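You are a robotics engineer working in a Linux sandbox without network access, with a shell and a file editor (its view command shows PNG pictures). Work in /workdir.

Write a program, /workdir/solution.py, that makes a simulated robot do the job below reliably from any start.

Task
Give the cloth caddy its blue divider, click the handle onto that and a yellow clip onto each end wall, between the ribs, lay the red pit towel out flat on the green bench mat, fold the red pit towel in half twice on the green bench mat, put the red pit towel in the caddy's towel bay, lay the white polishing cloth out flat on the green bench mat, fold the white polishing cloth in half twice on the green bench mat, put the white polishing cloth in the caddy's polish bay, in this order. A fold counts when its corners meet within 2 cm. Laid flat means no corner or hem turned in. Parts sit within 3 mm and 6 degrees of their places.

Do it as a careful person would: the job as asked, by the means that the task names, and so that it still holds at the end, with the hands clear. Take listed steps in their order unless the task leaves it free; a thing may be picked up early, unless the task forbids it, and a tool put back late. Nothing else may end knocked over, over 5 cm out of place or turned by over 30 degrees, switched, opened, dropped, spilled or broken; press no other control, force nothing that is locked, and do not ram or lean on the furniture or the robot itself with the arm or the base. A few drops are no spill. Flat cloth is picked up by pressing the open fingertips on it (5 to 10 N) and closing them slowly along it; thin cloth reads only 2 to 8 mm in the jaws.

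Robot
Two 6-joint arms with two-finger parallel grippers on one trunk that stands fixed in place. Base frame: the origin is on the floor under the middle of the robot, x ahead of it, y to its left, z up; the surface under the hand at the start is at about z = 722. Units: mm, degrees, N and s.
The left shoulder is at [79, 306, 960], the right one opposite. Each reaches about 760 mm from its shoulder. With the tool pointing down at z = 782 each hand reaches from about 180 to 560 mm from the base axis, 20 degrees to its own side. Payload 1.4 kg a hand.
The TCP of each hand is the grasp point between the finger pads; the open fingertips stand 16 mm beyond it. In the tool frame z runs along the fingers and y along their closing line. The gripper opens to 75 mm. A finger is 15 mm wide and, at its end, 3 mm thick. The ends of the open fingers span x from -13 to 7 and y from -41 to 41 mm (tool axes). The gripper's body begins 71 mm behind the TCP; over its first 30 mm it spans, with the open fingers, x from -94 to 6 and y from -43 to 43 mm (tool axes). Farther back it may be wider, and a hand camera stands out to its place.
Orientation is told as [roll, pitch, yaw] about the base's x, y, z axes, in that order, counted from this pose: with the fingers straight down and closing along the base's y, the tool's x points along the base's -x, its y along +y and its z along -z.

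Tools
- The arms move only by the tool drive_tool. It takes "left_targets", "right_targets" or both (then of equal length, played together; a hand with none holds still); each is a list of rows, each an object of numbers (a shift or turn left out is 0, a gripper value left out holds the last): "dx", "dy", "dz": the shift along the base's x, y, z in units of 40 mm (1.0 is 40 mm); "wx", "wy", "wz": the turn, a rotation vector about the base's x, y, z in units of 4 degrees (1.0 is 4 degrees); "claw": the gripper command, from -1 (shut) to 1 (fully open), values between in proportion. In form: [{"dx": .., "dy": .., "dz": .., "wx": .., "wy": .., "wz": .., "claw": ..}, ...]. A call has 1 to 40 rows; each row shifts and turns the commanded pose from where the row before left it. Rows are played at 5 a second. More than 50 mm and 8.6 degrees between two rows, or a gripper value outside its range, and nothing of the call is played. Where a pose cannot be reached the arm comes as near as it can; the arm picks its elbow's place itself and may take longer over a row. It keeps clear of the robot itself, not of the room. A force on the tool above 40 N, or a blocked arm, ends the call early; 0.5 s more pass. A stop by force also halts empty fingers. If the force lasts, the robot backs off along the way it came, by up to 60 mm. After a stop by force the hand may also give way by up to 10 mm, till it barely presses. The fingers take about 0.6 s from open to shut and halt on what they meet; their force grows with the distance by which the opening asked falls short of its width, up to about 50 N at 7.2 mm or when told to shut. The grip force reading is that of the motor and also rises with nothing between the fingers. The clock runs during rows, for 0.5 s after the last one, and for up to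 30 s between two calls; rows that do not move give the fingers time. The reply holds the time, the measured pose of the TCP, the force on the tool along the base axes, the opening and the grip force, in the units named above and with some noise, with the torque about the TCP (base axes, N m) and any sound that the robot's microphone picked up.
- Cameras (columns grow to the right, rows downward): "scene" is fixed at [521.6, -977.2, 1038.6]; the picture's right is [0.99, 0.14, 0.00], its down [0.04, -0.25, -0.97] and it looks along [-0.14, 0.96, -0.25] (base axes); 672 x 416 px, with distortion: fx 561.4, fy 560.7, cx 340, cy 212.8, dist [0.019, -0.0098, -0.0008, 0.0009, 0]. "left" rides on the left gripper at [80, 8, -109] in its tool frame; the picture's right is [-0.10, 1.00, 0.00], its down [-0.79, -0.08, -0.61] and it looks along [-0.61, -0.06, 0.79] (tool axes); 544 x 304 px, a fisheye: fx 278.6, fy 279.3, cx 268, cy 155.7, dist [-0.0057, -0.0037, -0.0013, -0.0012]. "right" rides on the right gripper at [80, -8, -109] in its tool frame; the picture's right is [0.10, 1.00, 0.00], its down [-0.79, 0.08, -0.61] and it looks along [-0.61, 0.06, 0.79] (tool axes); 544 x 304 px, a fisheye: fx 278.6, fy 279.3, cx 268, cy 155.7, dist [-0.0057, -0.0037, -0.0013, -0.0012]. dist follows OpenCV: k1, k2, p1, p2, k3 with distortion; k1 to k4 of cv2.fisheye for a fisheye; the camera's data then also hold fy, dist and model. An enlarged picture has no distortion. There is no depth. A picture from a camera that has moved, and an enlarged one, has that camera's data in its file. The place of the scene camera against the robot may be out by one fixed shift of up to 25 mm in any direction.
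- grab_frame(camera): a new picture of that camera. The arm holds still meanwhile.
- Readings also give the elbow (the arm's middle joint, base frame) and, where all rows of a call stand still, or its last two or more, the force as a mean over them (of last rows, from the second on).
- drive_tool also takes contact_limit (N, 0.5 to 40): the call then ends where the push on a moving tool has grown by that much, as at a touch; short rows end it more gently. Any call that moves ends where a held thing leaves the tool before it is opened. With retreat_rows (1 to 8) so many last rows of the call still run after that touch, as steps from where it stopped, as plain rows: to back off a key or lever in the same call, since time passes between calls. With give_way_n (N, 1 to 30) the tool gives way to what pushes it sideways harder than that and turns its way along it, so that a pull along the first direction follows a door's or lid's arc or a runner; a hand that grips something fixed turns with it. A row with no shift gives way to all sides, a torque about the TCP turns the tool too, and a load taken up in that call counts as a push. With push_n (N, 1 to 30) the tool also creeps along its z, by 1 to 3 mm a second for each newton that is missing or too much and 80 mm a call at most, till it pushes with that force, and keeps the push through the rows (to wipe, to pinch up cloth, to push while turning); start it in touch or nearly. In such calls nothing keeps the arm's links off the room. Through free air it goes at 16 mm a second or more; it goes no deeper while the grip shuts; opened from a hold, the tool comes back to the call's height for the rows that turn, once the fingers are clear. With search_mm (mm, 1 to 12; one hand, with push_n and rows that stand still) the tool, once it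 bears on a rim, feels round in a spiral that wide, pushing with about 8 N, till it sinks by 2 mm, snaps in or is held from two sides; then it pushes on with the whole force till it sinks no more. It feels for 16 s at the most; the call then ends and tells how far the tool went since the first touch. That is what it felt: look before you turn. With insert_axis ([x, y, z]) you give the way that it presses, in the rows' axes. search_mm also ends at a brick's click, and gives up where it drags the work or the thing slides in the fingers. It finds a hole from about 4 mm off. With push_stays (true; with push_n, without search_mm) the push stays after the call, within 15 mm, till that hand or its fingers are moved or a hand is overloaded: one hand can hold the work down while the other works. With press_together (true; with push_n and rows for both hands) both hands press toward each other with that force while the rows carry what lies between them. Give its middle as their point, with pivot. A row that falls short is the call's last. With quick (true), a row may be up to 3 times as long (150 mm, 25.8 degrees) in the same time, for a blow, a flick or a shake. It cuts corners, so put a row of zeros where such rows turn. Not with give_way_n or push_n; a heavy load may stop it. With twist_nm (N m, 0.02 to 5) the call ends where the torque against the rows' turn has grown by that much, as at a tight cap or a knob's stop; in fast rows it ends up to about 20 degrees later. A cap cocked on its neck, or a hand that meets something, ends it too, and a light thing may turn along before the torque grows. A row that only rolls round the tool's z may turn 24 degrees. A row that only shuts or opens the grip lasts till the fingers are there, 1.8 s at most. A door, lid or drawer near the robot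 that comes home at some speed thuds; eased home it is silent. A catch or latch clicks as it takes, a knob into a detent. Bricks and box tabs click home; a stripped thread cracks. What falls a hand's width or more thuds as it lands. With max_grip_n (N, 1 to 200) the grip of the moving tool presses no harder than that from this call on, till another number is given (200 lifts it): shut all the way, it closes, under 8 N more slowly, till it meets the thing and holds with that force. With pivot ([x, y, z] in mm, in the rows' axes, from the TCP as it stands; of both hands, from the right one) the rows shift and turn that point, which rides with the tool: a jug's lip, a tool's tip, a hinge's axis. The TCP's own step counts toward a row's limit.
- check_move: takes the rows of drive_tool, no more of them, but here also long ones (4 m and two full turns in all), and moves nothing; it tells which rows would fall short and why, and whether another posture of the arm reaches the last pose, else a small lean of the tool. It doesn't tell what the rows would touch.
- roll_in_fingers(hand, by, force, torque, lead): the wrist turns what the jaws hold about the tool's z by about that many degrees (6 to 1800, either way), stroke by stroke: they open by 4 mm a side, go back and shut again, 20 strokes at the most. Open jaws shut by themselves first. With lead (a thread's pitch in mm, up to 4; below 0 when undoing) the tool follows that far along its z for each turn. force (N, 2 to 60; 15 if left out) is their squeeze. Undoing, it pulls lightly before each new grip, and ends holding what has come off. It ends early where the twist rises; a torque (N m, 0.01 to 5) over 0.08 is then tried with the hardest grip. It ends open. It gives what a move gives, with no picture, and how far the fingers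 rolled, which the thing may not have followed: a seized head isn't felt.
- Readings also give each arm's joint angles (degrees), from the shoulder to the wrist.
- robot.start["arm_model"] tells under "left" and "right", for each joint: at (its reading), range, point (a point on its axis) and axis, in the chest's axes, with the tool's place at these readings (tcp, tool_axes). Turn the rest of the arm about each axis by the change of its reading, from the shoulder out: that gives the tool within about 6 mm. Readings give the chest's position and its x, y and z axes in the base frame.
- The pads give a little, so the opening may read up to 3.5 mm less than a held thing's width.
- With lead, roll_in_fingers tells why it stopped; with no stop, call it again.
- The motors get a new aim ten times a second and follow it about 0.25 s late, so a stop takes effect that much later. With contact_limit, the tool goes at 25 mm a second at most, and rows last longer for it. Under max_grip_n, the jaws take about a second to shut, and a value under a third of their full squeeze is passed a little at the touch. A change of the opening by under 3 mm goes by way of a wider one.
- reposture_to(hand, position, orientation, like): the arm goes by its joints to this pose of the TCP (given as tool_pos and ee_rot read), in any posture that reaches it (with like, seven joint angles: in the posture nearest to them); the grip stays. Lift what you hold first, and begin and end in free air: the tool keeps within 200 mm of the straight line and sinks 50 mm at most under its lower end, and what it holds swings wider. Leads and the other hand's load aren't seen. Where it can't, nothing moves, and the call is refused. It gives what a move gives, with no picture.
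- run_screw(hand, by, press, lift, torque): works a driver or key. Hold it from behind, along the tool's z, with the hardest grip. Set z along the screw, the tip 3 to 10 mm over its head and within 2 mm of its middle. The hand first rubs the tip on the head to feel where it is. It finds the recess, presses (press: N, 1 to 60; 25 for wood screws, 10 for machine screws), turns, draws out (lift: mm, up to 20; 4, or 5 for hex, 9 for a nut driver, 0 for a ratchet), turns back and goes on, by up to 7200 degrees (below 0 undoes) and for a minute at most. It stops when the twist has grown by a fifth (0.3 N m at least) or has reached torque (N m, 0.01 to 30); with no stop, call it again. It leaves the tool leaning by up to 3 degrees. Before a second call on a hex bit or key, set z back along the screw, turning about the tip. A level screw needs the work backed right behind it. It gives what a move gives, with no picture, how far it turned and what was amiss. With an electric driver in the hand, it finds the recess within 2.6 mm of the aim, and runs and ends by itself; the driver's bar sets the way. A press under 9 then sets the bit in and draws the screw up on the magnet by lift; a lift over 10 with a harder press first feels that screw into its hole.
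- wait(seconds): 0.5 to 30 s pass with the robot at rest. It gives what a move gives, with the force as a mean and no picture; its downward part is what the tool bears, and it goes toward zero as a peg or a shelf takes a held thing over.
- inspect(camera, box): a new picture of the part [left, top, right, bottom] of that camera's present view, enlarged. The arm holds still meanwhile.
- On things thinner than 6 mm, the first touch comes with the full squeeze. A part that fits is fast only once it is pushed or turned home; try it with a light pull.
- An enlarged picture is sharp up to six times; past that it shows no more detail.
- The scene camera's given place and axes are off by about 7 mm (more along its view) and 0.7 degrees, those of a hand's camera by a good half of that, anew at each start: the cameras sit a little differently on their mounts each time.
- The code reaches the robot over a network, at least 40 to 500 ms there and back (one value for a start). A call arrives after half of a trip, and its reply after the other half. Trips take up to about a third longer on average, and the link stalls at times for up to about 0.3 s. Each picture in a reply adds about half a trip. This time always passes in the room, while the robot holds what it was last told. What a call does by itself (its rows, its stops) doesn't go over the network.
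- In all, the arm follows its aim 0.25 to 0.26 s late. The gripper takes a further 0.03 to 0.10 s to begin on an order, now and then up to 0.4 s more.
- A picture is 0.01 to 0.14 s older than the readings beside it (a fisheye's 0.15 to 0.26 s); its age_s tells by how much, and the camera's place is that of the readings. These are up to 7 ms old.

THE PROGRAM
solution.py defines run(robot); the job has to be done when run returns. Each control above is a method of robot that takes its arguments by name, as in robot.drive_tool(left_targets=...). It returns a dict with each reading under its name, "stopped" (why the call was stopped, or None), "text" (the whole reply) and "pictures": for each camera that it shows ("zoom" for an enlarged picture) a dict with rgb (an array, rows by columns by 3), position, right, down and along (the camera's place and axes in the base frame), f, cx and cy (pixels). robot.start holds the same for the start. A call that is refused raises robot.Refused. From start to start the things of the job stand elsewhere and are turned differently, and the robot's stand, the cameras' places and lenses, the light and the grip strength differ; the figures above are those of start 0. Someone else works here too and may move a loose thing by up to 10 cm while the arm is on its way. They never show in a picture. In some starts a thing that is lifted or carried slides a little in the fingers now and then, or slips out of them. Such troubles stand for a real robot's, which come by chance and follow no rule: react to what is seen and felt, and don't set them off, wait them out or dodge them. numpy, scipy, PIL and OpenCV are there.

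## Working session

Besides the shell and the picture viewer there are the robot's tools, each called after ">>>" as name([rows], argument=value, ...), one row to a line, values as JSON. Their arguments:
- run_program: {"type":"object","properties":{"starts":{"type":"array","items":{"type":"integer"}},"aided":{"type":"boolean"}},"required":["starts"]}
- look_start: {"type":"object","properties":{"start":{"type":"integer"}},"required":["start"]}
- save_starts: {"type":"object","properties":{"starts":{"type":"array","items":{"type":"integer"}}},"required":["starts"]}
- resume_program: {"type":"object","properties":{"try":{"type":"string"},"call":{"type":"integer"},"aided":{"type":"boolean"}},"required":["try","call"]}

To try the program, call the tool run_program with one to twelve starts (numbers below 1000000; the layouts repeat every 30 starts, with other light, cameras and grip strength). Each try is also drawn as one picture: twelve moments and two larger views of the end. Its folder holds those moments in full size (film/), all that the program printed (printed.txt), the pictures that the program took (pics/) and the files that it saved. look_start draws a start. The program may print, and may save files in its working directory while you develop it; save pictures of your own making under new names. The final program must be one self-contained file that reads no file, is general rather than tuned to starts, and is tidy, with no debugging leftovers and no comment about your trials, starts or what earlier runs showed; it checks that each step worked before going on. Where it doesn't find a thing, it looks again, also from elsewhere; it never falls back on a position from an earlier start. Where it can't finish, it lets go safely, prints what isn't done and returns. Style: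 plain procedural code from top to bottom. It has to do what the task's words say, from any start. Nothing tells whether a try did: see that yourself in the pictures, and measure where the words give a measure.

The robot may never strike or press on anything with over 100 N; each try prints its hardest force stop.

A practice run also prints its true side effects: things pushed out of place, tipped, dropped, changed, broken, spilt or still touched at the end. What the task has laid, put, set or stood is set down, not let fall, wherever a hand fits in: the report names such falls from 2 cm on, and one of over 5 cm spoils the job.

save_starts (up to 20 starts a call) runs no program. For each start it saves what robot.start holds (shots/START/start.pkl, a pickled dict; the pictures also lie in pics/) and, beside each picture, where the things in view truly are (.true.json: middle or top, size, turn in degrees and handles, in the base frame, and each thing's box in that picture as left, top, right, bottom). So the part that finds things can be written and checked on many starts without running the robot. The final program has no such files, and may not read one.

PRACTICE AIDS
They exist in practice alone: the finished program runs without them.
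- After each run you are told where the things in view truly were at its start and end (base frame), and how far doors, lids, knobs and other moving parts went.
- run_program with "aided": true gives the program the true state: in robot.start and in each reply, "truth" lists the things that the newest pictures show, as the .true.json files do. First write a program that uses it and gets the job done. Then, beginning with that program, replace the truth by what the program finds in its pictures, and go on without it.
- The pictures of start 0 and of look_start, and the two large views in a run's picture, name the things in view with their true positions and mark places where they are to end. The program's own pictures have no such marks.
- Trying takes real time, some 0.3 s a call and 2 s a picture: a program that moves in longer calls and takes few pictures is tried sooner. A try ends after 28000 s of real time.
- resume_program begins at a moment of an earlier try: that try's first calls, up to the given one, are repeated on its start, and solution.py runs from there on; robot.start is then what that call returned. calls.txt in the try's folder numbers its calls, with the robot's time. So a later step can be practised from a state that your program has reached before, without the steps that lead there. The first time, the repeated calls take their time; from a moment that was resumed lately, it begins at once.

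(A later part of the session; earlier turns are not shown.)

```bash
cd /workdir && cat src/d_cloth.py
```

```text
# ---------------------------------------------------------------- seeing cloth

CELL = 1.5  # the size of a pixel in a cloth's map
EAST, NORTH = np.array([1.0, 0.0, 0.0]), np.array([0.0, 1.0, 0.0])
V = dict(gap=40, force=9, fold='drape', fold2='drape', roll=50, iron=3, first='hem', square=3)


def on_mat(x, y, height=0.0):
    return place(frame('mat'), [x, y, MAT_TOP + height])


def cloth_evidence(view, cloth, grid):
    """Above zero where the line of sight to a point of a grid meets the cloth."""
    evidence = sample(tint(view, cloth['colour']), project(view, grid))
    behind = sight_crossing(view, grid, TABLE)
    evidence[local(frame('mat'), behind)[..., 0] < -MAT[0] / 2 - 28] = -1
    evidence[over_caddy(view, grid, RIM, 9) | over_caddy(view, grid, TABLE, 7)] = -1
    if cloth['colour'] == 'white':
        evidence[sample(np.float32(cover(view, place(S['holder'][0], box_corners(S['holder'][1])))), project(view, grid)) > 0] = -1
    return evidence


def map_cloth(view, cloth, centre):
    """The cloth as a view shows it from above: its outline, its area and each point's depth inside it. None if it isn't there."""
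    grid = ground(at_height(centre, MAT_TOP + 2), 330, CELL)
    evidence = cloth_evidence(view, cloth, grid)
    wood = np.uint8((sample(tint(view, 'wood'), project(view, grid)) > 0) | (sample(tint(view, 'green'), project(view, grid)) > 0))
    wood = cv2.morphologyEx(wood, cv2.MORPH_OPEN, np.ones((7, 7)))
    if not wood.any():
        return None
    bench = cv2.fillConvexPoly(np.zeros_like(wood), cv2.convexHull(cv2.findNonZero(wood)), 1)
    mask = cv2.morphologyEx(np.uint8(evidence > 0) * bench, cv2.MORPH_OPEN, cv2.getStructuringElement(cv2.MORPH_CROSS, (3, 3)))
    contours = cv2.findContours(cv2.morphologyEx(mask, cv2.MORPH_CLOSE, np.ones((5, 5))), cv2.RETR_EXTERNAL, cv2.CHAIN_APPROX_NONE)[0]
    contour = max(contours, key=cv2.contourArea, default=None)
    if contour is None or cv2.contourArea(contour) * CELL ** 2 < 0.1 * cloth['side'] ** 2:
        return None
    mask = cv2.drawContours(np.zeros_like(mask), [contour], 0, 1, -1)
    outline = grid[contour[::-1, 0, 1], contour[::-1, 0, 0]]
    outline = (np.roll(outline, 1, 0) + 2 * outline + np.roll(outline, -1, 0)) / 4
    run = np.r_[0, np.cumsum(length(np.diff(outline, axis=0)))]
    outline = np.column_stack([np.interp(np.arange(run[-1]), run, axis) for axis in outline.T])
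    unseen = cv2.dilate(np.uint8(np.isnan(evidence)), np.ones((5, 5)))
    return {'grid': grid, 'depth': cv2.distanceTransform(mask, cv2.DIST_L2, 5) * CELL, 'outline': outline, 'view': view,
            'middle': grid[mask > 0].mean(0), 'open': mask.sum() * (CELL / cloth['side']) ** 2, 'whole': (unseen & mask).sum() < 12}


def depth_at(shape, points):
    cells = np.clip(((points - shape['grid'][0, 0])[..., :2] / CELL).round().astype(int), 0, len(shape['grid']) - 1)
    return shape['depth'][cells[..., 1], cells[..., 0]]


def see_cloth(cloth, near=None):
    """Maps the cloth from above with the right camera, searching the bench for it if need be."""
    plan_together({'left': reach('left', at_height(goal('left')[0], max(goal('left')[0][2] - 16, CLEAR)))})
    travel('left', reach('left', np.array([300.0, 120.0, 900.0])))
    for centre in [on_mat(0, 0) if near is None else near, on_mat(70, -250), on_mat(0, 0), on_mat(230, -120), on_mat(-60, -280)]:
        shape = None
        for height in (380, 420, 460):
            travel('right', sight_pose('right', centre, height, slant=0.04), 75)
            view = look('right', BELOW)
            loosen('mat', 0.5)
            locate(view, 7, ('mat',), 0.4)
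            shape = map_cloth(view, cloth, centre)
            if not shape or shape['whole'] and length((shape['middle'] - centre) * FLAT) < 110:
                break
            centre = at_height(shape['middle'], MAT_TOP)
        if shape:
            note_shape(cloth, shape)
            return shape
    raise RuntimeError(f"the {cloth['name']} was not found")


def bends(outline, reach):
    """By how much the outline turns at each point, judged over a length to either side."""
    before, after = outline - np.roll(outline, reach, 0), np.roll(outline, -reach, 0) - outline
    return wrap(bearing(after.T) - bearing(before.T))


def cloth_tips(shape):
    """The outline's points, each with how much it looks like one of the cloth's own corners, from 0 to 1."""
    outline = shape['outline']
    near, far = bends(outline, 8), bends(outline, 26)
    strength, found = near + far, []
    for index in np.argsort(-strength):
        if strength[index] < 65 or len(found) == 8:
            break
        if all(abs(wrap(index - tip['index'], len(outline))) > 24 for tip in found):
            likeness = np.exp(-((far[index] - 88) / 28) ** 2 - (min(near[index] - 72, 0) / 30) ** 2)
            found.append({'index': index, 'point': outline[index], 'likeness': likeness,
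                          'inward': unit(outline[index - 26] + outline[(index + 26) % len(outline)] - 2 * outline[index])})
    return found


def four_sides(shape):
    """The corners of the four-sided figure that best follows the outline, and how far the outline strays from it.

    The corners run: far left, near left, near right, far right."""
    outline = shape['outline']
    corners = np.c_[cv2.boxPoints(cv2.minAreaRect(np.float32(outline[:, :2]))), [MAT_TOP] * 4]
    corners = corners[np.argsort(bearing((corners - corners.mean(0)).T))]
    corners = max((np.roll(corners, shift, 0) for shift in range(4)), key=lambda order: unit(order[0] - order[1])[0])
    for _ in range(3):
        ways = np.roll(corners, -1, 0) - corners
        across = np.cross(unit(ways)[:, None], outline - corners[:, None])[..., 2]
        along = ((outline - corners[:, None]) * ways[:, None]).sum(2) / length(ways)[:, None] ** 2
        lines = []
        for side in range(4):
            points = outline[(np.abs(across).argmin(0) == side) & (np.abs(along[side] - 0.5) < 0.42), :2]
            if len(points) < 10:
                return corners, np.inf
            dx, dy, x, y = cv2.fitLine(np.float32(points), cv2.DIST_HUBER, 0, 0.01, 0.01)[:, 0]
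            lines.append([dy, -dx, dx * y - dy * x])
        crossings = np.cross(np.roll(lines, 1, 0), lines).astype(float)
        if np.abs(crossings[:, 2]).min() < 0.5:
            return corners, np.inf
        corners = np.c_[crossings[:, :2] / crossings[:, 2:], [MAT_TOP] * 4]
    blunt = length((outline - corners[:, None]) * FLAT).min(1).max()
    return corners, max(np.abs(across).min(0).max(), 0.7 * blunt)


def sides_of(corners):
    return length(np.roll(corners, -1, 0) - corners)


# ---------------------------------------------------------------- holding cloth

def arm_balls(hand, pose):
    """Balls (x, y, z, radius) that fill the hand and the forearm."""
    balls = np.array([[0, 0, 2, 22], [-18, 0, -38, 38], [-44, 0, -92, 58], [-44, 0, -166, 52], [89, 0, -121, 25], [45, 0, -117, 16]], float)
    balls[:, :3] = place(pose, balls[:, :3])
    swing, shoulder, elbow = np.radians(inverse(hand, pose)[:3])
    out = np.array([np.cos(swing), np.sin(swing), 0])
    start = arm_base(hand) + 20 * out + UPPER_ARM * (out * np.sin(shoulder) + UP * np.cos(shoulder))
    way = out * np.sin(shoulder + elbow - ELBOW_BEND) + UP * np.cos(shoulder + elbow - ELBOW_BEND)
    return np.vstack([balls] + [np.r_[start + share * FOREARM * way, 42] for share in (0.25, 0.5, 0.75, 1)])


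def arms_apart(left, right):
    return (length(left[:, None, :3] - right[:, :3]) - left[:, 3:] - right[:, 3]).min()


def obstacles():
    return caddy_walls() + fitted_parts() + [S['holder']]


def touches(hand, point, heading, gap):
    """The ways to set the open fingertips down at a point with the jaws across a heading, each with its cost."""
    shape, boxes, found = hand_points(hand, gap), obstacles(), []
    shape = shape[shape[:, 2] < 5]
    for way in (heading, heading + 180):
        for tilt in (0, 10, 18, 25, 31, 36, 41, 45, 49, 52):
            pose = aim(point, way, tilt)
            if reserve(hand, pose) > -3:
                cost = tilt / 20 + awkwardness(hand, pose, shape, boxes) / 3
                if cost < 8:
                    found.append({'hand': hand, 'point': point, 'pose': pose, 'gap': gap, 'cost': cost, 'inward': np.zeros(3),
                                  'balls': arm_balls(hand, pose)})
    return found


def pinch_point(shape, target, heading, gap, margin):
    """The point nearest to a target at which both open fingertips stand on the cloth, or None."""
    points = ground(at_height(target, MAT_TOP), 57, CELL).reshape(-1, 3)
    across = yaw(heading)[:, 1] * (gap / 2 + 1.5)
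    points = points[np.minimum(depth_at(shape, points + across), depth_at(shape, points - across)) >= margin]
    return points[length(points - target).argmin()] if len(points) else None


def tip_pinches(hand, shape, tip, gap, margin=8):
    """The ways for a hand to pinch up a tip of the cloth, the cheapest first."""
    found = []
    for heading in range(0, 180, 12):
        point = pinch_point(shape, tip['point'], heading, gap, margin)
        for pinch in [] if point is None else touches(hand, point, heading, gap):
            across = pinch['pose'][1][:, 1]
            found.append(dict(pinch, tip=tip, cost=pinch['cost'] + length(point - tip['point']) / 15,
                              inward=across * np.clip(2 * across @ tip['inward'], -1, 1)))
    return sorted(found, key=lambda pinch: pinch['cost'])


def best_pair(lefts, rights):
    """The cheapest pinch for each hand such that the arms stay apart, and their cost."""
    best = np.inf, None
    for left in sorted(lefts, key=lambda pinch: pinch['cost'])[:25]:
        for right in sorted(rights, key=lambda pinch: pinch['cost'])[:60]:
            cost = left['cost'] + right['cost']
            if cost < best[0]:
                cost += max(0, 35 - arms_apart(left['balls'], right['balls'])) ** 2 / 60
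                best = min(best, (cost, [left, right]), key=lambda pair: pair[0])
    return best


def shifted(pose, shift):
    return pose[0] + shift, pose[1]


def has_cloth(hand):
    return 0.7 < opening(hand) < 40


def pinch_up(pinches):
    """Presses the open fingertips on the cloth, closes them along it and lifts a little. Tells whether every hand has cloth."""
    for pinch in pinches[::-1]:
        travel(pinch['hand'], raised(pinch['pose'], 22), pinch['gap'])
        if len(pinches) == 2 and pinch['hand'] == 'right':
            pause('left', max(0, len(S['queue']['right']) - 12))
    plan_together({pinch['hand']: raised(pinch['pose'], 6) for pinch in pinches}, step=7)
    play()
    todo = [dict(pinch, pose=shifted(pinch['pose'], 0.6 * (pinch['point'] - tips(pinch['hand'])).clip(-6, 6) * FLAT)) for pinch in pinches]
    for extra in (0, 1):
        for pinch in todo:
            hand, gap = pinch['hand'], min(75, pinch['gap'] + 12 * extra)
            pose = shifted(pinch['pose'], 10 * extra * pinch['inward'])
            if extra:
                plan(hand, raised(pose, 14), gap, rows=3)
            plan(hand, pose, step=5)
            plan(hand, rows=3, push=-(V['force'] + 3 * extra) * UP)
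            plan(hand, shifted(pose, pinch['inward'] * gap / 2), 0, rows=7)
            pause(hand, 2)
        play()
        note_pinch('shut', todo)
        for pinch in todo:
            plan(pinch['hand'], rows=2, push=np.zeros(3))
            plan(pinch['hand'], raised(goal(pinch['hand']), 16), rows=2)
        play()
        note_pinch('lifted', todo)
        todo = [pinch for pinch in todo if not has_cloth(pinch['hand'])]
        if not todo:
            return True
    drop_cloth([pinch['hand'] for pinch in pinches])
    return False


def drop_cloth(hands, gap=30, away=np.zeros(3)):
    """Opens hands that hold cloth close over the bench, and lifts them away."""
    for hand in hands:
        pause(hand, 1)
        plan(hand, claw=gap, rows=2)
        pause(hand, 1)
    for shift, step in ((away + 22 * UP, 14), (50 * UP, 30)):
        carry_cloth({hand: (place(goal(hand), TIP) + shift, goal(hand)[1]) for hand in hands}, step)
    play()


def carry_cloth(ends, step=35):
    """Queues straight moves of the fingertips to points; each hand takes up the given rotation as nearly as it can."""
    starts = {hand: (place(goal(hand), TIP), goal(hand)[1]) for hand in ends}
    swings = {hand: turn_vector(leaning(hand, *ends[hand])[1] @ starts[hand][1].T) for hand in ends}
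    count = int(max(max(length(ends[hand][0] - starts[hand][0]) / step, length(swings[hand]) / 6) for hand in ends)) + 1
    for share in np.arange(1, count + 1) / count:
        plan_together({hand: leaning(hand, start[0] + share * (ends[hand][0] - start[0]), turn(share * swings[hand]) @ start[1])
                       for hand, start in starts.items()}, step=48)


def upright(rotation):
    """The rotation with its lean taken out."""
    return turn(unit(np.cross(rotation[:, 2], -UP)) * np.degrees(np.arccos(np.clip(-rotation[2, 2], -1, 1)))) @ rotation


def lay(ends, way, drop, drag=35, turned=None):
    """Queues laying cloth that hangs by a drop along a way, so that the fingertips end as given (point, rotation)."""
    for back, height, share, step in ((drop + drag + 12, drop + 18, 0, 35), (drop + drag + 12, drop + 14, 0, 2), (drop + drag - 50, drop - 22, 0, 22),
                                      (drag + 25, 42, 0.8, 26), (0, 0, 1, 18)):
        carry_cloth({hand: (at_height(point - way * back, max(MAT_TOP + height, point[2])), turn(share * np.array((turned or {}).get(hand, [0, 0, 0]))) @ rotation)
                     for hand, (point, rotation) in ends.items()}, step)


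def smooth_out(pinches):
    """Undoes pinches that have been brought just over their places: the fingers open along the cloth and stroke it flat."""
    for pinch in pinches:
        hand, pose = pinch['hand'], pinch['pose']
        plan(hand, shifted(pose, pinch['inward'] * pinch['gap'] / 2), rows=3)
        plan(hand, rows=1, push=-V['iron'] * UP)
        plan(hand, pose, pinch['gap'], rows=5)
        plan(hand, shifted(pose, -5 * pinch['inward']), pinch['gap'] + 10, rows=2)
        pause(hand, 1)
        plan(hand, raised(goal(hand), 4), rows=1, push=np.zeros(3))
        plan(hand, raised(goal(hand), 40), rows=2)
    play()


def moved_pinch(pinch, motion):
    """The pinch that stands on the cloth as a given one does, once the cloth has made a motion; None if out of reach."""
    point, across = place(motion, pinch['point']), motion[1] @ pinch['pose'][1][:, 1]
    found = [dict(touch, cost=touch['cost'] + abs(off) / 8, inward=yaw(off) @ motion[1] @ pinch['inward'])
             for off in range(-60, 61, 12) for touch in touches(pinch['hand'], point, bearing(across) - 90 + off, pinch['gap'])
             if touch['pose'][1][:, 1] @ across > 0]
    return min(found, key=lambda touch: touch['cost'], default=None)


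# ---------------------------------------------------------------- laying cloth out flat

def hang_length(cloth):
    """How far the cloth hangs below the right hand's fingertips, as the left camera sees it against the bench."""
    top = place(goal('right'), TIP)
    travel('left', reach('left', at_height(top, 900) - 190 * unit((top - arm_base('left')) * FLAT), 45), 75)
    view = look('left', AHEAD)
    across = unit(np.cross(top - view['camera'][0], UP))
    grid = top + np.arange(-110, 111, 2.0)[:, None] * across - np.arange(120, 356, 2.0)[:, None, None] * UP
    rows = np.nonzero((cloth_evidence(view, cloth, grid) > 0).sum(1) > 3)[0]
    note_hang(cloth, top, 120 + 2 * rows.max() if len(rows) else 0)
    return 120.0 + 2 * rows.max() if len(rows) else cloth['side']


def drag_out(cloth, shape, attempt):
    """Lifts the cloth by one place with the right hand and trails it out across the mat. Its corners hang lowest and land first."""
    tips_seen = cloth_tips(shape)
    if attempt == 0 and V['first'] == 'hem':
        near = shape['outline'][length(shape['outline'] - on_mat(-330, -230)).argsort()[:90]].mean(0)
        tips_seen = [{'point': near, 'inward': unit(shape['middle'] - near), 'likeness': 2}] + tips_seen
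    options = [(pinch['cost'] - 6 * tip['likeness'] - length(tip['point'] - shape['middle']) / 50, pinch)
               for tip in tips_seen for pinch in tip_pinches('right', shape, tip, V['gap'] + 6, 9)[:1]]
    if not options:
        raise RuntimeError(f"the {cloth['name']} lies out of reach")
    pinch = min(options, key=lambda option: option[0])[1]
    if not pinch_up([pinch]):
        return
    way = frame('mat')[1] @ yaw(-15)[:, 0]
    rotation = yaw(wrap(bearing(way) - bearing(shape['middle'] - pinch['point']), 180)) @ upright(pinch['pose'][1])
    carry_cloth({'right': (at_height((pinch['point'] + shape['middle']) / 2, MAT_TOP + 250), upright(pinch['pose'][1]))})
    carry_cloth({'right': (on_mat(-20, 0, 365), rotation)})
    pause('right', 3)
    drop = hang_length(cloth)
    lay({'right': (on_mat(-120, 45, 30) + way * drop, rotation)}, way, drop)
    drop_cloth(['right'], 40, 15 * way)


def choose_corners(cloth, shape):
    """The pinches on two tips that are likeliest to be the ends of one hem, and how sure that is."""
    tips_seen = cloth_tips(shape)
    note_tips(cloth, tips_seen)
    ways = {hand: [tip_pinches(hand, shape, tip, V['gap']) for tip in tips_seen] for hand in SIDE}
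    best = -np.inf, None, 0
    for left, lefts in zip(tips_seen, ways['left']):
        for right, rights in zip(tips_seen, ways['right']):
            line = left['point'] - right['point']
            if length(line) < 95 or abs(wrap(bearing(line) - 105)) > 100:
                continue
            cost, pinches = best_pair(*([dict(pinch, cost=pinch['cost'] + V['square'] * abs(pinch['pose'][1][:, 1] @ unit(line))) for pinch in found]
                                        for found in (lefts, rights)))
            share = length(line) / cloth['side']
            sure = left['likeness'] * right['likeness'] * np.exp(-((share - 0.97) / 0.15) ** 2)
            merit = left['likeness'] + right['likeness'] + 1.5 * sure + 2 * min(share, 2 - share) - cost / 12 + note_pair(left, right)
            if cost < 22 and merit > best[0]:
                best = merit, pinches, sure
    return best


def stretch(cloth, middle, rotations, width, widest):
    """Draws the hands apart until the cloth between them is taut. Gives their distance then."""
    across = frame('mat')[1][:, 1]
    for _ in range(9):
        width = min(width + 28, widest)
        carry_cloth({hand: (middle + SIDE[hand] * across * width / 2, rotations[hand]) for hand in SIDE}, 9)
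        play()
        apart = length(tips('left') - tips('right'))
        note('stretch', width, apart, opening('left'), opening('right'))
        if apart < width - 11 or width == widest:
            break
    return apart


def spread(cloth, shape, pinches, sure):
    """Lifts the cloth by two tips, stretches it between the hands and lays it down on the mat."""
    if not pinch_up(pinches):
        return
    left, right = (pinch['tip']['point'] for pinch in pinches)
    ahead, across = frame('mat')[1][:, 0], frame('mat')[1][:, 1]
    swing = yaw(bearing(across) - bearing(left - right))
    rotations = {pinch['hand']: swing @ upright(pinch['pose'][1]) for pinch in pinches}
    width, inset = length(tips('left') - tips('right')), length(left - right) - length(tips('left') - tips('right'))
    toward = np.clip(shape['middle'] - (left + right) / 2, -50, 50) * FLAT
    carry_cloth({pinch['hand']: (place(goal(pinch['hand']), TIP) + toward + 140 * UP, upright(pinch['pose'][1])) for pinch in pinches})
    middle = on_mat(-30, 8, 310)
    carry_cloth({hand: (middle + SIDE[hand] * across * (width - 8) / 2, rotations[hand]) for hand in SIDE})
    width = stretch(cloth, middle, rotations, width - 8, cloth['side'] + 25) - 3
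    body = (pinches[0]['tip']['inward'] + pinches[1]['tip']['inward']) @ swing.T @ ahead
    is_hem = abs(width + inset - cloth['side']) < 22 and all(has_cloth(hand) for hand in SIDE)
    way = -ahead if is_hem and body > 0 else ahead
    note('spread', width, inset, 'body', body, 'hem', is_hem, 'sure', sure)
    note_cloth(cloth, 'hanging')
    hem = on_mat(0, 8) + way * cloth['side'] / 2 - 10 * ahead
    placed = [moved_pinch(pinch, (hem + SIDE[pinch['hand']] * across * (width + inset + 3) / 2 - swing @ at_height(pinch['tip']['point'], MAT_TOP), swing))
              for pinch in pinches]
    if is_hem and all(placed):
        ends = {pinch['hand']: (pinch['point'] + pinch['inward'] * pinch['gap'] / 2 + 12 * UP, upright(pinch['pose'][1])) for pinch in placed}
        lay(ends, way, cloth['side'] - 30, turned={pinch['hand']: turn_vector(pinch['pose'][1] @ upright(pinch['pose'][1]).T) for pinch in placed})
        smooth_out(placed)
    else:
        lay({hand: (on_mat(0, 8, 35) + way * 95 + SIDE[hand] * across * min(width, 250) / 2, rotations[hand]) for hand in SIDE}, way, cloth['side'] - 30, 25)
        drop_cloth(list(SIDE), 36, 12 * way)


def lies_flat(cloth, shape):
    corners, stray = four_sides(shape)
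    on_the_mat = (np.abs(local(frame('mat'), corners)[:, :2]) < MAT[:2] / 2 + 4).all()
    return stray < 9 and (np.abs(sides_of(corners) / cloth['side'] - 1) < 0.055).all() and on_the_mat


def lay_flat(cloth):
    """Works on the cloth until it lies open and flat on the mat. Gives its map."""
    for attempt in range(V.get('tries', 12)):
        shape = see_cloth(cloth, on_mat(70, -250) if attempt == 0 else None)
        if lies_flat(cloth, shape):
            return shape
        merit, pinches, sure = choose_corners(cloth, shape)
        note('choice', attempt, merit, sure, S['reply']['time_s'])
        if merit > 1.2:
            spread(cloth, shape, pinches, sure)
        else:
            drag_out(cloth, shape, attempt)
    raise RuntimeError(f"the {cloth['name']} would not lie flat")


# ---------------------------------------------------------------- folding and stowing

def line_pinches(hand, point, line, gap, slack=24):
    """The ways to pinch up a ridge along a line, the cheapest first."""
    found = [dict(touch, cost=touch['cost'] + (off / 12) ** 2) for off in range(-slack, slack + 1, 6) for touch in touches(hand, point, bearing(line) + off, gap)]
    return sorted(found, key=lambda pinch: pinch['cost'])


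def rolled_over(hand, point, rotation, way, most):
    """The turn, as large as there is room for, that makes a hand at a point lie back along the way it came."""
    shape = hand_points(hand, 24)
    for angle in np.arange(most, -1, -5.0):
        swing = unit(np.cross(UP, way)) * angle
        if clearance(place(leaning(hand, point, turn(swing) @ rotation), shape[shape[:, 2] < 5]), obstacles()) > 7:
            return swing
    return np.zeros(3)


def fold_by_ridge(cloth, pinches, swing, end, way):
    """Pinches up the fold's line, lifts it till the halves hang together and lays them down with the fold at an end point."""
    if not pinch_up(pinches):
        return
    middle, drop = np.mean([pinch['point'] for pinch in pinches], 0), cloth['side'] / 2 - 15
    carry_cloth({pinch['hand']: (pinch['point'] + (drop + 22) * UP, pinch['pose'][1]) for pinch in pinches}, 20)
    play()
    note_cloth(cloth, 'draped')
    ends = {pinch['hand']: (end + swing @ (pinch['point'] - middle) + 13 * UP, swing @ upright(pinch['pose'][1])) for pinch in pinches}
    lay(ends, way, drop, 20, {hand: rolled_over(hand, *ends[hand], way, V['roll']) for hand in ends})
    drop_cloth(list(ends), 24, 25 * way)


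def fold_by_hem(cloth, pinches, start, way):
    """Pinches up a hem and carries it over the fold's line, which passes through a point."""
    if not pinch_up(pinches):
        return
    held = {pinch['hand']: (pinch['point'] + pinch['inward'] * pinch['gap'] / 2, upright(pinch['pose'][1])) for pinch in pinches}
    radii = {hand: (start - held[hand][0]) @ way for hand in held}
    swings = {hand: rolled_over(hand, held[hand][0] + 2 * radii[hand] * way + 13 * UP, held[hand][1], way, 60) for hand in held}
    for angle in np.radians([30, 60, 90, 120, 150, 180]):
        carry_cloth({hand: (point + radii[hand] * (1 - np.cos(angle)) * way + (13 + 0.75 * radii[hand] * np.sin(angle)) * UP,
                            turn(swings[hand] * min(1, angle / 2.6)) @ rotation) for hand, (point, rotation) in held.items()}, 20)
    drop_cloth(list(held), 24, 40 * way)


def first_fold(cloth, shape):
    corners, _ = four_sides(shape)
    left, right = (corners[0] + corners[1]) / 2, (corners[2] + corners[3]) / 2
    line = unit(left - right)
    if V['fold'] == 'drape':
        _, pinches = best_pair(line_pinches('left', left - 16 * line, line, V['gap']), line_pinches('right', right + 16 * line, line, V['gap']))
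        if not pinches:
            raise RuntimeError('no fold pinch')
        fold_by_ridge(cloth, pinches, yaw(bearing(frame('mat')[1][:, 1]) - bearing(line)), on_mat(-70, 5), -frame('mat')[1][:, 0])
    else:
        way = np.cross(UP, line)
        ways = [sorted([dict(pinch, cost=pinch['cost'] + 6 * abs(pinch['pose'][1][:, 1] @ (way if V['fold'] == 'along' else line))) for pinch in
                        tip_pinches(hand, shape, {'point': corner, 'inward': unit(corners.mean(0) - corner)}, V['gap'] - 6, 6)], key=lambda pinch: pinch['cost'])
                for hand, corner in (('left', corners[0]), ('right', corners[3]))]
        _, pinches = best_pair(*ways)
        if not pinches:
            raise RuntimeError('no fold pinch')
        fold_by_hem(cloth, pinches, corners.mean(0), way)


def second_fold(cloth, shape):
    corners, _ = four_sides(shape)
    way = unit(corners[0] + corners[1] - corners[2] - corners[3])
    line = np.cross(way, UP)
    if V['fold2'] == 'drape':
        pinches = line_pinches('right', corners.mean(0) - V.get('bias', 0) * line, line, V['gap'] + 15, 0)[:1]
        fold_by_ridge(cloth, pinches, np.eye(3), on_mat(-20, 50), way)
    else:
        pinches = line_pinches('right', (corners[2] + corners[3]) / 2 + way * (V['gap'] / 2 - 6), line, V['gap'], 0)[:1]
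        fold_by_hem(cloth, [dict(pinches[0], inward=way)], corners.mean(0), way)
    return way


def stow(cloth, shape, way):
    """Pinches the folded cloth by its last fold, which faces along a way, and lays it into its bay."""
    corners, _ = four_sides(shape)
    middles = (corners + np.roll(corners, -1, 0)) / 2
    index = np.argmax(middles @ way)
    way = unit(middles[index] - middles[index - 2])
    drop, bay = length(middles[index] - middles[index - 2]) - 28, place(frame('caddy'), [BAY[cloth['bay']], 0, FLOOR + 22])
    options = []
    for hand in SIDE:
        body = hand_points(hand, 36)
        for pinch in line_pinches(hand, middles[index] - V.get('stow', 20) * way, np.cross(way, UP), 56, 12)[:6]:
            for onward in frame('caddy')[1][:, :2].T:
                for sign in (-1, 1):
                    rotation = yaw(bearing(sign * onward) - bearing(way)) @ upright(pinch['pose'][1])
                    end = bay + sign * onward * (drop - 28) / 2
                    pose = leaning(hand, end, rotation)
                    off = turn_vector(pose[1] @ rotation.T)
                    cost = pinch['cost'] + awkwardness(hand, pose, body, obstacles()) / 3 + abs(off[2]) / 3 + abs(off @ onward) / 6 + length(off) / 20
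                    options.append((cost, pinch, end, rotation, sign * onward))
    cost, pinch, end, rotation, onward = min(options, key=lambda option: option[0])
    hand = pinch['hand']
    note('stow', hand, cost, onward)
    change_to(hand)
    if not pinch_up([dict(pinch, inward=-0.5 * way)]):
        return
    carry_cloth({hand: (corners.mean(0) + (drop + 10) * UP, pinch['pose'][1])}, 20)
    carry_cloth({hand: (corners.mean(0) + (drop + 105) * UP, pinch['pose'][1])})
    carry_cloth({hand: (at_height(bay - onward * 45, MAT_TOP + drop + 105), rotation)}, 28)
    pause(hand, 3)
    play()
    note_cloth(cloth, 'over bay')
    carry_cloth({hand: (at_height(bay - onward * 52, FLOOR + drop + 4), rotation)}, 16)
    carry_cloth({hand: (at_height(bay - onward * 12, FLOOR + drop - 18), rotation)}, 14)
    carry_cloth({hand: (end, turn(rolled_over(hand, end, rotation, onward, 40)) @ rotation)}, 14)
    drop_cloth([hand], 34)
```

```bash
cd /workdir && cat src/y_begin.py src/dbg.py src/e5.py build.sh mock.py ed.py cl.sh show.py sc.py t1.py lib.py
```

```text
def begin(robot):
    S.clear()
    S.update(robot=robot, reply=robot.start, command={}, goal={}, lead={}, trim={}, push={}, fitted=[], held={}, snaps=0,
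             queue={hand: [] for hand in SIDE}, calibration=np.r_[ARM_GUESS, ARM_GUESS, np.zeros(6)],
             covariance=np.diag(np.r_[ARM_SPREAD, ARM_SPREAD, np.ones(6)] ** 2))
    S['claw'] = {hand: opening(hand) for hand in SIDE}
    S['mount'] = {hand: compose(invert(reading(hand)), picture_pose(robot.start['pictures'][hand])) for hand in SIDE}
    for hand in SIDE:
        forget_command(hand)


import pickle, time, os, threading, traceback, sys
cv2.setNumThreads(1)
np.set_printoptions(suppress=True,linewidth=200,precision=1,floatmode='fixed')
LOG=[];VIEWS=[];TRUTH={};T0=time.time()
START=int(os.getcwd().split('start')[-1].split('_')[0])
def log(*a):
    with open('log.txt','a') as f: print(len(LOG),*[round(x,2) if isinstance(x,float) else {k:round(float(y),2) for k,y in x.items()} if isinstance(x,dict) else x for x in a],file=f)
class Spy:
    def __init__(s,robot): s.r=robot;s.start=robot.start;s.Refused=robot.Refused;s.note(robot.start)
    def note(s,r):
        for n in {t['name'] for t in r.get('truth',[])}: TRUTH[n]=[t for t in r['truth'] if t['name']==n]
    def __getattr__(s,name):
        def f(**k):
            t=time.time();r=getattr(s.r,name)(**k);s.note(r)
            d={a:b for a,b in r.items() if a!='pictures'}
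            who='>'.join(x.name for x in traceback.extract_stack()[:-1] if x.name in globals() and x.name not in('run','main','play','look'))
            LOG.append((name,k,d,dict(S['command']),who,time.time()-t,{h:goal(h) for h in SIDE},S['calibration'].copy()))
            if 'left_tool_pos' in r:
                x=[l for l in r['text'].split('\n') if l and not l.startswith(('left_','right_','chest','time','left joints','right joints','stops so'))]
                if x and not all('mean' in l for l in x): log('TEXT',who,x)
            return r
        return f
def note(*a): log(*a)
NAMES={'clip':'yellow label clip','handle':'carrying handle','divider':'blue divider'}
def true_part(name,near):
    c=TRUTH['cloth caddy'][0];C=(np.array(c['centre'])*FLAT,yaw(c['yaw']+90))
    t=min(TRUTH[NAMES[name]],key=lambda t:length(local(C,t['centre'])-near))
    return local(C,t['centre']),t['yaw']-c['yaw']-90,t.get('tilt')
def note_part(views,name,pose,share):
    for v in views: v.setdefault('parts',[]).append((name,pose))
    q=compose(invert(frame('caddy')),pose);x=[q[0]]
    if NAMES[name] in TRUTH: p,a,t=true_part(name,q[0]);x=['err',q[0]-p,wrap(bearing(q[1][:,0])-a,180),'tilt',t,np.degrees(np.arccos(min(1,q[1][2,2])))]
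    log('fit',name,share,*x)
def note_truth(what,name,seat,felt):
    x=[]
    if NAMES[name] in TRUTH: p,a,t=true_part(name,seat[0]);x=['true',p-seat[0],wrap(a-90,180),t]
    log(what,name,'felt',felt,*x)
def note_carries(cs):
    for c in cs: log('carry',c['hand'],c['name'],'cost',c['cost'],'w',c['width'],'tilt',np.degrees(np.arcsin(-c['grip'][1][2,0])),place(c['grip'],TIP),c['target'][0])
_look=look
def look(hand,box=AHEAD):
    v=_look(hand,box);v['call']=len(LOG);v['who']=LOG[-1][4];v['gap']=opening(hand);v['tools']={h:tool(h) for h in SIDE}
    flush();VIEWS.append(v);return v
def flush():
    for i,v in enumerate(VIEWS):
        if 'rgb' in v and i<len(VIEWS)-2: VIEWS[i]={a:b for a,b in v.items() if a not in('rgb','hidden')}
    if VIEWS: VIEWS[-1].setdefault('cal',S['calibration'].copy())
def dump():
    flush();pickle.dump((LOG,[{a:b for a,b in v.items() if a not in('rgb','hidden')} for v in VIEWS],{k:v for k,v in S.items() if k not in('robot','reply')}),open('log.pkl','wb'))
def run(robot):
    def dog(): log('WATCHDOG'); dump(); os._exit(3)
    t=threading.Timer(LIMIT,dog); t.daemon=True; t.start()
    try: main(Spy(robot))
    except Exception: log('EXC',traceback.format_exc()[-700:])
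    finally: log('END sim',S['reply']['time_s'],'real',time.time()-T0,'cpu',time.process_time()); dump(); t.cancel()
def offset(): return frame('caddy')[0]-np.array(TRUTH['cloth caddy'][0]['centre'])*FLAT
def own(cloth): return np.array(TRUTH[cloth['name']][0]['own_corners'])+offset()
def note_cloth(cloth,what):
    S['robot'].grab_frame(camera='scene');log_cloth(cloth,what)
def log_cloth(cloth,what):
    t=TRUTH[cloth['name']][0];c=own(cloth)
    log(what,'open',t['lies_open'],'top',t['top_z'],'own',(c-on_mat(0,0)).round().astype(int).tolist(),'d',[int(length(c[i]-c[j])) for i,j in((0,1),(1,2),(2,3),(3,0),(0,2),(1,3))])
def note_shape(cloth,shape):
    c,s=four_sides(shape);shape['view']['cloth']=dict(cloth,own=own(cloth),outline=shape['outline'],truth=TRUTH[cloth['name']][0]);shape['view']['pinches']=S['pinched']=[]
    log('SHAPE',shape['open'],shape['whole'],'stray',float(s),sides_of(c));log_cloth(cloth,'  true')
def note_pinch(what,ps):
    if what=='shut': S['pinched']+=[(p['point'],p['pose'],p['gap']) for p in ps]
    for p in ps: log(what,p['hand'],'open',opening(p['hand']),*(['tilt',round(np.degrees(np.arccos(-p['pose'][1][2,2]))),'off',tips(p['hand'])-p['point']-p['inward']*p['gap']/2,'F',S['reply'][p['hand']+'_wrist_force']] if what=='shut' else []))
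def note_hang(cloth,top,d): log('hang',int(d),'true',(top[2]-own(cloth)[:,2]).round())
def note_tips(cloth,ts):
    c=own(cloth)
    for t in ts:
        d=length((c-t['point'])*FLAT);t['id']=int(d.argmin()) if d.min()<20 else -1
    log('tips',[(t['id'],round(float(t['likeness']),2)) for t in ts])
def note_pair(a,b):
    return V.get('oracle',0)*((a['id']>=0)+(b['id']>=0)+2*(min(a['id'],b['id'])>=0 and (a['id']-b['id'])%2)-1)
LIMIT=1700
RED=dict(name='red pit towel',colour='red',side=260.,bay='towel');WHITE=dict(name='white polishing cloth',colour='white',side=250.,bay='polish')
PLAN={2:(RED,dict(oracle=1)),3:(RED,dict(oracle=1,gap=32,fold='across',fold2='hem',square=0)),25:(RED,dict(oracle=1,iron=1,roll=0,bias=15)),18:(RED,dict(first='tip',fold='along',oracle=1,force=7)),
      6:(WHITE,dict(oracle=1)),4:(WHITE,dict(oracle=1,gap=32,fold2='hem',first='tip')),24:(WHITE,dict(oracle=1,first='tip',iron=5,bias=15,stow=34,square=-1)),5:(WHITE,dict(fold='along',force=7))}
def assemble():
    clear_way();change_to('right');calibrate_on('right', 'caddy', [(190, -20, 40)], False)
    for h,n,e in(('right','divider',0),('left','handle',0),('left','clip',-1),('left','clip',1)):
        log('=====',n,e,S['reply']['time_s']);mount(h,n,e)
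    for n,e in(('handle',0),('clip',-1),('clip',1)): inspect_seat(n,e)
def main(robot):
    begin(robot);survey()
    if START not in PLAN: return assemble()
    cloth,v=PLAN[START];V.update(v,tries=6)
    S['holder']=((on_mat(190,75,30),np.eye(3)),np.array([50.,180,64]))
    S['fitted']=[((np.array([0,0,746.]),yaw(90)),PLATE),((np.array([0,0,777.]),yaw(90)),TAB),((np.array([0,0,788.]),yaw(90)),SIZE['handle'])]
    try: shape=lay_flat(cloth)
    except RuntimeError as e:
        log(e);shape=see_cloth(cloth)
        if shape['open']<.85: return
    log('===== fold',S['reply']['time_s'])
    for i in range(2):
        first_fold(cloth,shape);shape=see_cloth(cloth)
        if shape['open']<.75: break
    note_cloth(cloth,'fold1')
    way=second_fold(cloth,shape);shape=see_cloth(cloth);note_cloth(cloth,'fold2')
    stow(cloth,shape,way);change_to('left')
    travel('left',sight_pose('left',place(frame('caddy'),[BAY[cloth['bay']],0,FLOOR]),260),75);look('left');note_cloth(cloth,'stowed')
#!/bin/bash
# ./build.sh e3  -> experiment ; ./build.sh -> final
cd /workdir/src
if [ -n "$1" ]; then cat [a-d]_*.py y_*.py dbg.py $1.py > ../solution.py; else cat [a-d]_*.py y_*.py z_*.py > ../solution.py; fi
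"""Dry run of solution.py against a kinematic stand-in with a crude renderer (no physics)."""
import sys,os,pickle,json,time,copy,traceback,numpy as np,cv2
from scipy.spatial.transform import Rotation as Rot
M={};exec(open('/workdir/src/a_motion.py').read()+open('/workdir/src/b_vision.py').read(),M);globals().update({k:v for k,v in M.items() if k[0]!='_'})
class Robot:
    class Refused(Exception): pass
    def __init__(s,n):
        s.start=pickle.load(open(f'/workdir/shots/{n%30}/start.pkl','rb'));th={};s.rng=np.random.default_rng(n)
        for c in ['scene','left','right']:
            for t in json.load(open(f'/workdir/shots/{n%30}/pics/000_{c}.true.json'))['things']: th[(t['name'],str(t.get('centre')))]=t
        s.start['truth']=list(th.values());s.st={k:copy.deepcopy(v) for k,v in s.start.items() if k!='pictures'};s.st['text']='';s.n=0;s.low=1e9;s.lim={}
        s.cmd={h:(np.array(s.st[h+'_tool_pos']),Rot.from_euler('xyz',s.st[h+'_ee_rot'],degrees=True).as_matrix()@DOWN) for h in SIDE}
        s.q={h:inverse(h,s.cmd[h]) for h in SIDE};s.err={h:ARM_GUESS+ARM_SPREAD*s.rng.normal(size=21)*.8 for h in SIDE}
        s.mount={h:compose(invert(s.cmd[h]),picture_pose(s.start['pictures'][h])) for h in SIDE}
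        T={t['name']:t for t in s.st['truth']};s.T=T;s.cad=np.array(T['cloth caddy']['centre'])*FLAT;s.mat=s.cad+[-25,-268,0]
        s.parts=[dict(name=t['name'],pose=(np.array(t['centre']),yaw(t['yaw'])),size=np.array(t['size']),held=None) for t in s.st['truth'] if t['name'] in('blue divider','carrying handle','yellow label clip')]
        s.cloth={k:np.array(T[k]['corners'])*FLAT+726*UP for k in('red pit towel','white polishing cloth') if k in T};s.hold={};s.done={k:0 for k in s.cloth}
    def true(s,h): return compose(base_error(h,s.err[h]),forward(h,s.q[h]+joint_error(s.err[h],s.q[h])-PLAY*np.tanh((inverse(h,s.cmd[h])-s.q[h])/.3)))
    def room(s,h):
        t=s.true(h);r=place(t,TIP)[2]-724.5
        for P in s.parts:
            if P['held'] and P['held'][0]==h:
                c=compose(t,P['held'][1])[0];x,y,_=abs(c-s.cad);k=P['name'][0]
                r=min(r,c[2]-(757 if k=='b' else 788 if k=='c' and x<6 and y<20 else 761 if k=='y' and x>160 and y<20 else 733))
        if len(s.hold)==2:
            d=length(place(s.true('left'),TIP)-place(s.true('right'),TIP));s.d0=getattr(s,'d0',None) or d;r=min(r,s.d0+4-d+(99 if getattr(s,'long',0) and s.row<s.rows-5 else 0))
        else: s.d0=None
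        return r
    def upd(s):
        for P,t in zip(s.parts,[t for t in s.st['truth'] if t['name'] in('blue divider','carrying handle','yellow label clip')]): t['centre']=P['pose'][0].tolist();t['yaw']=bearing(P['pose'][1][:,0])
    def reply(s): s.upd();s.n+=1;assert s.n<3000;return dict(copy.deepcopy(s.st),pictures={})
    def wait(s,seconds): s.st['time_s']+=seconds;return s.reply()
    def relay(s,k):
        s.done[k]+=1;d=s.done[k];a=130 if k[0]=='r' else 125
        P=[[[-130,60],[-70,60],[-50,130],[110,-60],[60,-110]],[[-a,a],[a-50,a],[a,a-50],[a,-a],[-a,-a]],[[-a,a],[a,a],[a,-a],[-a,-a]],[[-a,a],[0,a],[0,-a],[-a,-a]],[[-a,0],[0,0],[0,-a],[-a,-a]]]
        if d<=5: p=np.array(P[d-1])+s.mat[:2]
        else: p=np.array(P[2])/2+s.cad[:2]+[89 if k[0]=='r' else -89,0]
        s.cloth[k]=np.c_[p,[727]*len(p)];s.T[k]['own_corners']=s.cloth[k][[0,2,3,4] if d<3 else [0,1,2,3]].tolist();s.T[k]['lies_open']=[.5,.9,1,.5,.25,.25][min(d,6)-1]
    def drive_tool(s,**k):
        ns={len(k[h+'_targets']) for h in SIDE if h+'_targets' in k};assert len(ns)==1 and 1<=min(ns)<=40,ns
        s.st['text']='';s.long=min(ns)>8;s.d0=getattr(s,'d0',None);json.dumps(k,allow_nan=False);q=3 if k.get('quick') else 1
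        for i in range(min(ns)):
          s.row,s.rows=i,min(ns)
          for h in SIDE:
            if h+'_targets' not in k: continue
            r=k[h+'_targets'][i]
            d=40*np.array([r.get(a,0) for a in('dx','dy','dz')],float);w=4*np.array([r.get(a,0) for a in('wx','wy','wz')],float)
            assert np.linalg.norm(d)<=50*q and np.linalg.norm(w)<=8.6*q and abs(r.get('claw',0))<=1,(d,w)
            s.cmd[h]=(s.cmd[h][0]+d,turn(w)@s.cmd[h][1]);c=inverse(h,s.cmd[h]);b=(DEAD_BAND-PLAY)*s.rng.uniform(.9,1.2,6)
            if (c<JOINT_LOW-[5,5,12,5,5,5]).any() or (c>JOINT_HIGH+3.9).any(): s.lim.setdefault('>'.join([x.name for x in traceback.extract_stack()][3:-3]),(s.n,h,c.round().tolist()))
            q0=s.q[h].copy();q1=np.clip(q0,c-b,c+b);r0=s.room(h)
            for a_ in np.arange(1,11)/10 if r0<60 else [1]:
                s.q[h]=q0+a_*(q1-q0)
                if s.room(h)<min(0,r0)-1e-9: a_-=.1;s.q[h]=q0+a_*(q1-q0);break
            if a_<1:
                for P in s.parts:
                    if P['held'] and P['name'][0]!='b' and P['pose'][0][2]>750 and not P.get('snap') and s.st[h+'_opening']<30: P['snap']=1;s.st['text']='heard: snap'
            p,R=forward(h,s.q[h]);t=s.true(h);tip=place(t,TIP);s.low=min(s.low,tip[2])
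            s.st[h+'_tool_pos']=list(p.round(1));s.st[h+'_ee_rot']=list(Rot.from_matrix(R@DOWN).as_euler('xyz',degrees=True).round(1))
            if 'claw' in r:
                g=37.5*(r['claw']+1)
                for P in s.parts:
                    wd=abs(t[1][:,1]@P['pose'][1]).round()@np.minimum(P['size'],70)
                    if P['held'] and P['held'][0]==h:
                        if g>wd: P['held']=None
                        else: g=wd-1;P['pose']=compose(t,P['held'][1])
                    elif g<wd<=s.st[h+'_opening'] and (abs(local(P['pose'],tip))<P['size']/2+6).all(): P['held']=(h,compose(invert(t),P['pose']));g=wd-1
                if g<3 and h not in s.hold and s.st[h+'_opening']>=3 and tip[2]<735:
                    for n_,C in s.cloth.items():
                        if cv2.pointPolygonTest(np.float32(C[:,:2]),tuple(map(float,tip[:2])),True)>-25: s.hold[h]=n_
                if h in s.hold:
                    if g>8:
                        n_=s.hold.pop(h)
                        if not s.hold: s.relay(n_)
                    else: g=3
                s.st[h+'_opening']=g
        s.st['time_s']+=.2*min(ns)+.8
        return s.reply()
    def grab_frame(s,camera): s.n+=1;return dict(stopped=None,text='',truth=s.st['truth'],pictures={camera:s.start['pictures'][camera]})
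    def inspect(s,camera,box):
        h=camera;s.n+=1;s.st['time_s']+=.4
        if h=='scene': return dict(stopped=None,text='',truth=s.st['truth'],pictures={'zoom':s.start['pictures'][h]})
        a=(np.array([[x,y] for x in np.linspace(box[0],box[2],3) for y in np.linspace(box[1],box[3],3)])-[268,155.7])/278.6;r=length(a)[:,None]+1e-9;a=a/r*np.tan(r)
        f=544/np.ptp(a,axis=0).max();c=272-f*(a.max(0)+a.min(0))/2;e=s.err[h];t=s.true(h)
        v=dict(camera=compose(t,(s.mount[h][0]+e[6:9],turn(e[9:12])@s.mount[h][1])),f=f*3,centre=(c-.4)*3+1);im=np.full((1632,1632,3),190,np.uint8)
        def draw(P,col,hull=True):
            P=np.array(P,float)
            if hull: P=(P[:,None,None]+(P[None,:,None]-P[:,None,None])*np.linspace(0,1,30)[:,None]).reshape(-1,3);P=P[local(v['camera'],P)[:,2]>15]
            if len(P)>2: u=project(v,P).round().astype(np.int32);cv2.fillPoly(im,[cv2.convexHull(u) if hull else u],col)
        draw(box_corners([700,1800,0],s.mat+[155,200,722]),(205,170,115));draw(box_corners([320,330,0],s.mat+724*UP),(85,145,112))
        draw(box_corners(CADDY,s.cad+743.8*UP),(165,168,172))
        for x in(-69,109): draw(box_corners(LABEL,s.cad+[x,0,726.6]),(70,70,72))
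        draw(box_corners([40,130,4],s.cad+[165,-193,724]),(130,130,132))
        for n_,C in s.cloth.items(): draw(C,(205,75,68) if n_[0]=='r' else (215,215,210),False)
        for P in sorted(s.parts,key=lambda P:-length(P['pose'][0]-v['camera'][0])):
            if P['name'][0]=='b': [draw(place(P['pose'],b),(30,165,210)) for b in(box_corners([171,4,40],[0,0,-11]),box_corners([70,4,22],[0,0,20]))]
            else: draw(place(P['pose'],box_corners(P['size'])),(45,44,43) if P['name'][0]=='c' else (235,205,45))
        for sd in(-1,1): draw(place(t,finger_points(s.st[h+'_opening'],sd)[::1][[0,2,15,17,-1,-3,-16,-18]]*[1,1,1]-np.array([[0,0,0],[0,sd*1.4,0]]+[[0,0,0]]*2+[[0,sd*12,0],[0,0,0],[0,sd*12,0],[0,0,0]])),(65,65,63))
        im=cv2.GaussianBlur(cv2.resize(im,(544,544),interpolation=cv2.INTER_AREA),(0,0),.7);cv2.imwrite('pics/%03d_zoom.png'%s.n,im[...,::-1])
        p,R=compose(forward(h,s.q[h]),s.mount[h])
        return dict(stopped=None,text='',truth=s.st['truth'],pictures={'zoom':dict(rgb=im,position=p,right=R[:,0],down=R[:,1],along=R[:,2],f=f,cx=c[0],cy=c[1])})
for n in map(int,sys.argv[1:]):
    d=f'/tmp/mock_start{n}';os.system(f'rm -rf {d}; mkdir -p {d}/pics');os.chdir(d);G={'__name__':'solution'};t=time.time()
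    exec(compile(open('/workdir/solution.py').read(),'/workdir/solution.py','exec'),G);r=Robot(n)
    try: G['run'](r)
    except Exception: traceback.print_exc()
    print(n,'calls',r.n,'sim s',round(r.st['time_s']),'lowest',round(r.low),'cpu',round(time.time()-t,1),list(r.lim.items())[:2],flush=True);os.system('grep -A14 EXC log.txt 2>/dev/null|grep -v "\\^"|tail -8')
import re
def sub(f,a,b,n=1):
    s=open('/workdir/src/'+f).read();assert s.count(a)>=1,(f,a);assert n==0 or s.count(a)==n,(f,a,s.count(a));open('/workdir/src/'+f,'w').write(s.replace(a,b))
def setdef(f,name,new):
    s=open('/workdir/src/'+f).read();m=re.search(r'^def '+name+r'\(.*?\n\n\n',s,re.S|re.M);assert m,name
    open('/workdir/src/'+f,'w').write(s[:m.start()]+(new.strip('\n')+'\n\n\n' if new.strip() else '')+s[m.end():])
#!/bin/bash
# compact cloth log
grep -v "locate\|fingertips\| lifted \|hardest press" runs/$1/log.txt | sed -e 's/ hand out of reach, approached as far as the arm can: row [0-9]* (/ OOR /g; s/the arm would meet the //g; s/lay_flat>//; s/, /,/g' | cut -c1-${2:-150}
exec(open('/workdir/lib.py').read())
L,V=load(sys.argv[1]);V=eval('V['+sys.argv[2]+']') if ':' in sys.argv[2] else [v for v in V if v['call'] in eval('['+sys.argv[2]+']')]
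n=min(len(V),int(sys.argv[3]) if len(sys.argv)>3 else 4)
mont([overlay(v) for v in V],'/workdir/v/a.png',n,min(1,3.3/n),['%d %s'%(v['call'],v['who'][-30:]) for v in V])
# python3 sc.py cols dir [dir...] : top-view maps of the cloth
exec(open('/workdir/lib.py').read())
def topview(v,res=1.6,rad=215,marks=True):
    w=full(v);c=v['cloth'];m=frame('mat')[0];mid=c['outline'].mean(0)
    g=ground(at_height(m if length((mid-m)*FLAT)<90 else mid,726),rad,res).transpose(1,0,2)[::-1,::-1]
    im=np.nan_to_num(sample(w['rgb'],project(w,g)))[...,::-1].astype(np.uint8).copy();px=lambda p:((g[0,0]-p)[...,1::-1]/res).round().astype(np.int32)
    if marks:
        for i,p in enumerate(c['own']): u=px(p).tolist();cv2.circle(im,u,2,(255,0,0),-1);cv2.putText(im,str(i),u,0,.4,(255,0,0))
        for p,P,gap in v.get('pinches',[]): cv2.line(im,px(p-P[1][:,1]*gap/2).tolist(),px(p+P[1][:,1]*gap/2).tolist(),(0,200,255),2)
    return im
if __name__=='__main__':
    cols=int(sys.argv[1]);ims=[];names=[]
    for D in sys.argv[2:]:
        L,Vs=load(D);Vs=[v for v in Vs if 'cloth' in v]
        for v in Vs: ims.append(topview(v,430*cols/1960));names.append('%s:%d %.2f'%(D.split('start')[1],v['call'],v['cloth']['truth']['lies_open']))
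        while len(ims)%cols: ims.append(ims[0]*0);names.append('')
    mont(ims,'/workdir/v/a.png',cols,1,names)
import pickle,sys,numpy as np
sys.argv=['x']
exec(open('src/a_motion.py').read());exec(open('src/b_vision.py').read());exec(open('src/c_parts.py').read());exec(open('src/d_cloth.py').read())
np.set_printoptions(suppress=True,linewidth=200,precision=1,floatmode='fixed')
def ld(d):
    L,V_,s=pickle.load(open(f'runs/{d}/log.pkl','rb'));S.clear();S.update(s);return L,V_
def at(L,i):
    S['reply']=L[i-1][2];S['command']=L[i-1][3];S['calibration']=L[i-1][7]
import glob,pickle,os,sys,json
from mont import mont
exec(''.join(open(f).read() for f in sorted(glob.glob('/workdir/src/[a-d]_*.py'))))
np.set_printoptions(suppress=True,linewidth=200,precision=1,floatmode='fixed')
def load(D):
    L,V,st=pickle.load(open(D+'/log.pkl','rb'));S.clear();S.update(st);fs=sorted(glob.glob(D+'/pics/*_zoom.png'))
    ins=[i+1 for i,e in enumerate(L) if e[0]=='inspect']
    for v in V: v['file']=fs[ins.index(v['call'])]
    return L,V
def full(v):
    v=dict(v,rgb=cv2.imread(v['file'])[...,::-1].astype(np.float32));S['calibration']=v['cal'].copy()
    v['hidden']=cover(v,place(v['tool'],box_corners([100,130,40],[-42,0,-82])))
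    for s in(-1,1): v['hidden']|=cover(v,place(v['tool'],finger_points(v['gap'],s,1.2)))
    return v
def dots(im,v,P,col,r=1):
    for u in project(v,np.reshape(P,(-1,3))):
        if abs(u).max()<2000: cv2.circle(im,tuple((u*8).round().astype(int).tolist()),int(r*8),col,-1,cv2.LINE_AA,3)
def overlay(v):
    v=full(v);im=cv2.imread(v['file'])
    for n,c,e in LANDMARKS: e=placed_edges(frame(n),e);dots(im,v,e[in_sight(v,c,e),0],(0,0,255),.7)
    cv2.drawContours(im,cv2.findContours(np.uint8(v['hidden']),0,1)[0],-1,(255,0,255))
    for n,p in v.get('parts',[]): dots(im,v,placed_edges(p,part_edges(n))[:,0],(255,0,0) if n!='divider' else (0,255,255),.7)
    return im
```

```bash
cd /workdir && ls runs | tail -30 && python3 sc.py 9 runs/009_start2 runs/009_start3 runs/009_start6 runs/009_start4 runs/009_start24
```

```text
007_start25
007_start29
007_start4
007_start7
008_start1
008_start10
008_start13
008_start17
008_start21
008_start29
008_start7
008_start8
009_start10
009_start17
009_start18
009_start2
009_start24
009_start25
009_start29
009_start3
009_start4
009_start5
009_start51
009_start6
010_start0
010_start1
010_start2
010_start3
010_start4
010_start5
```

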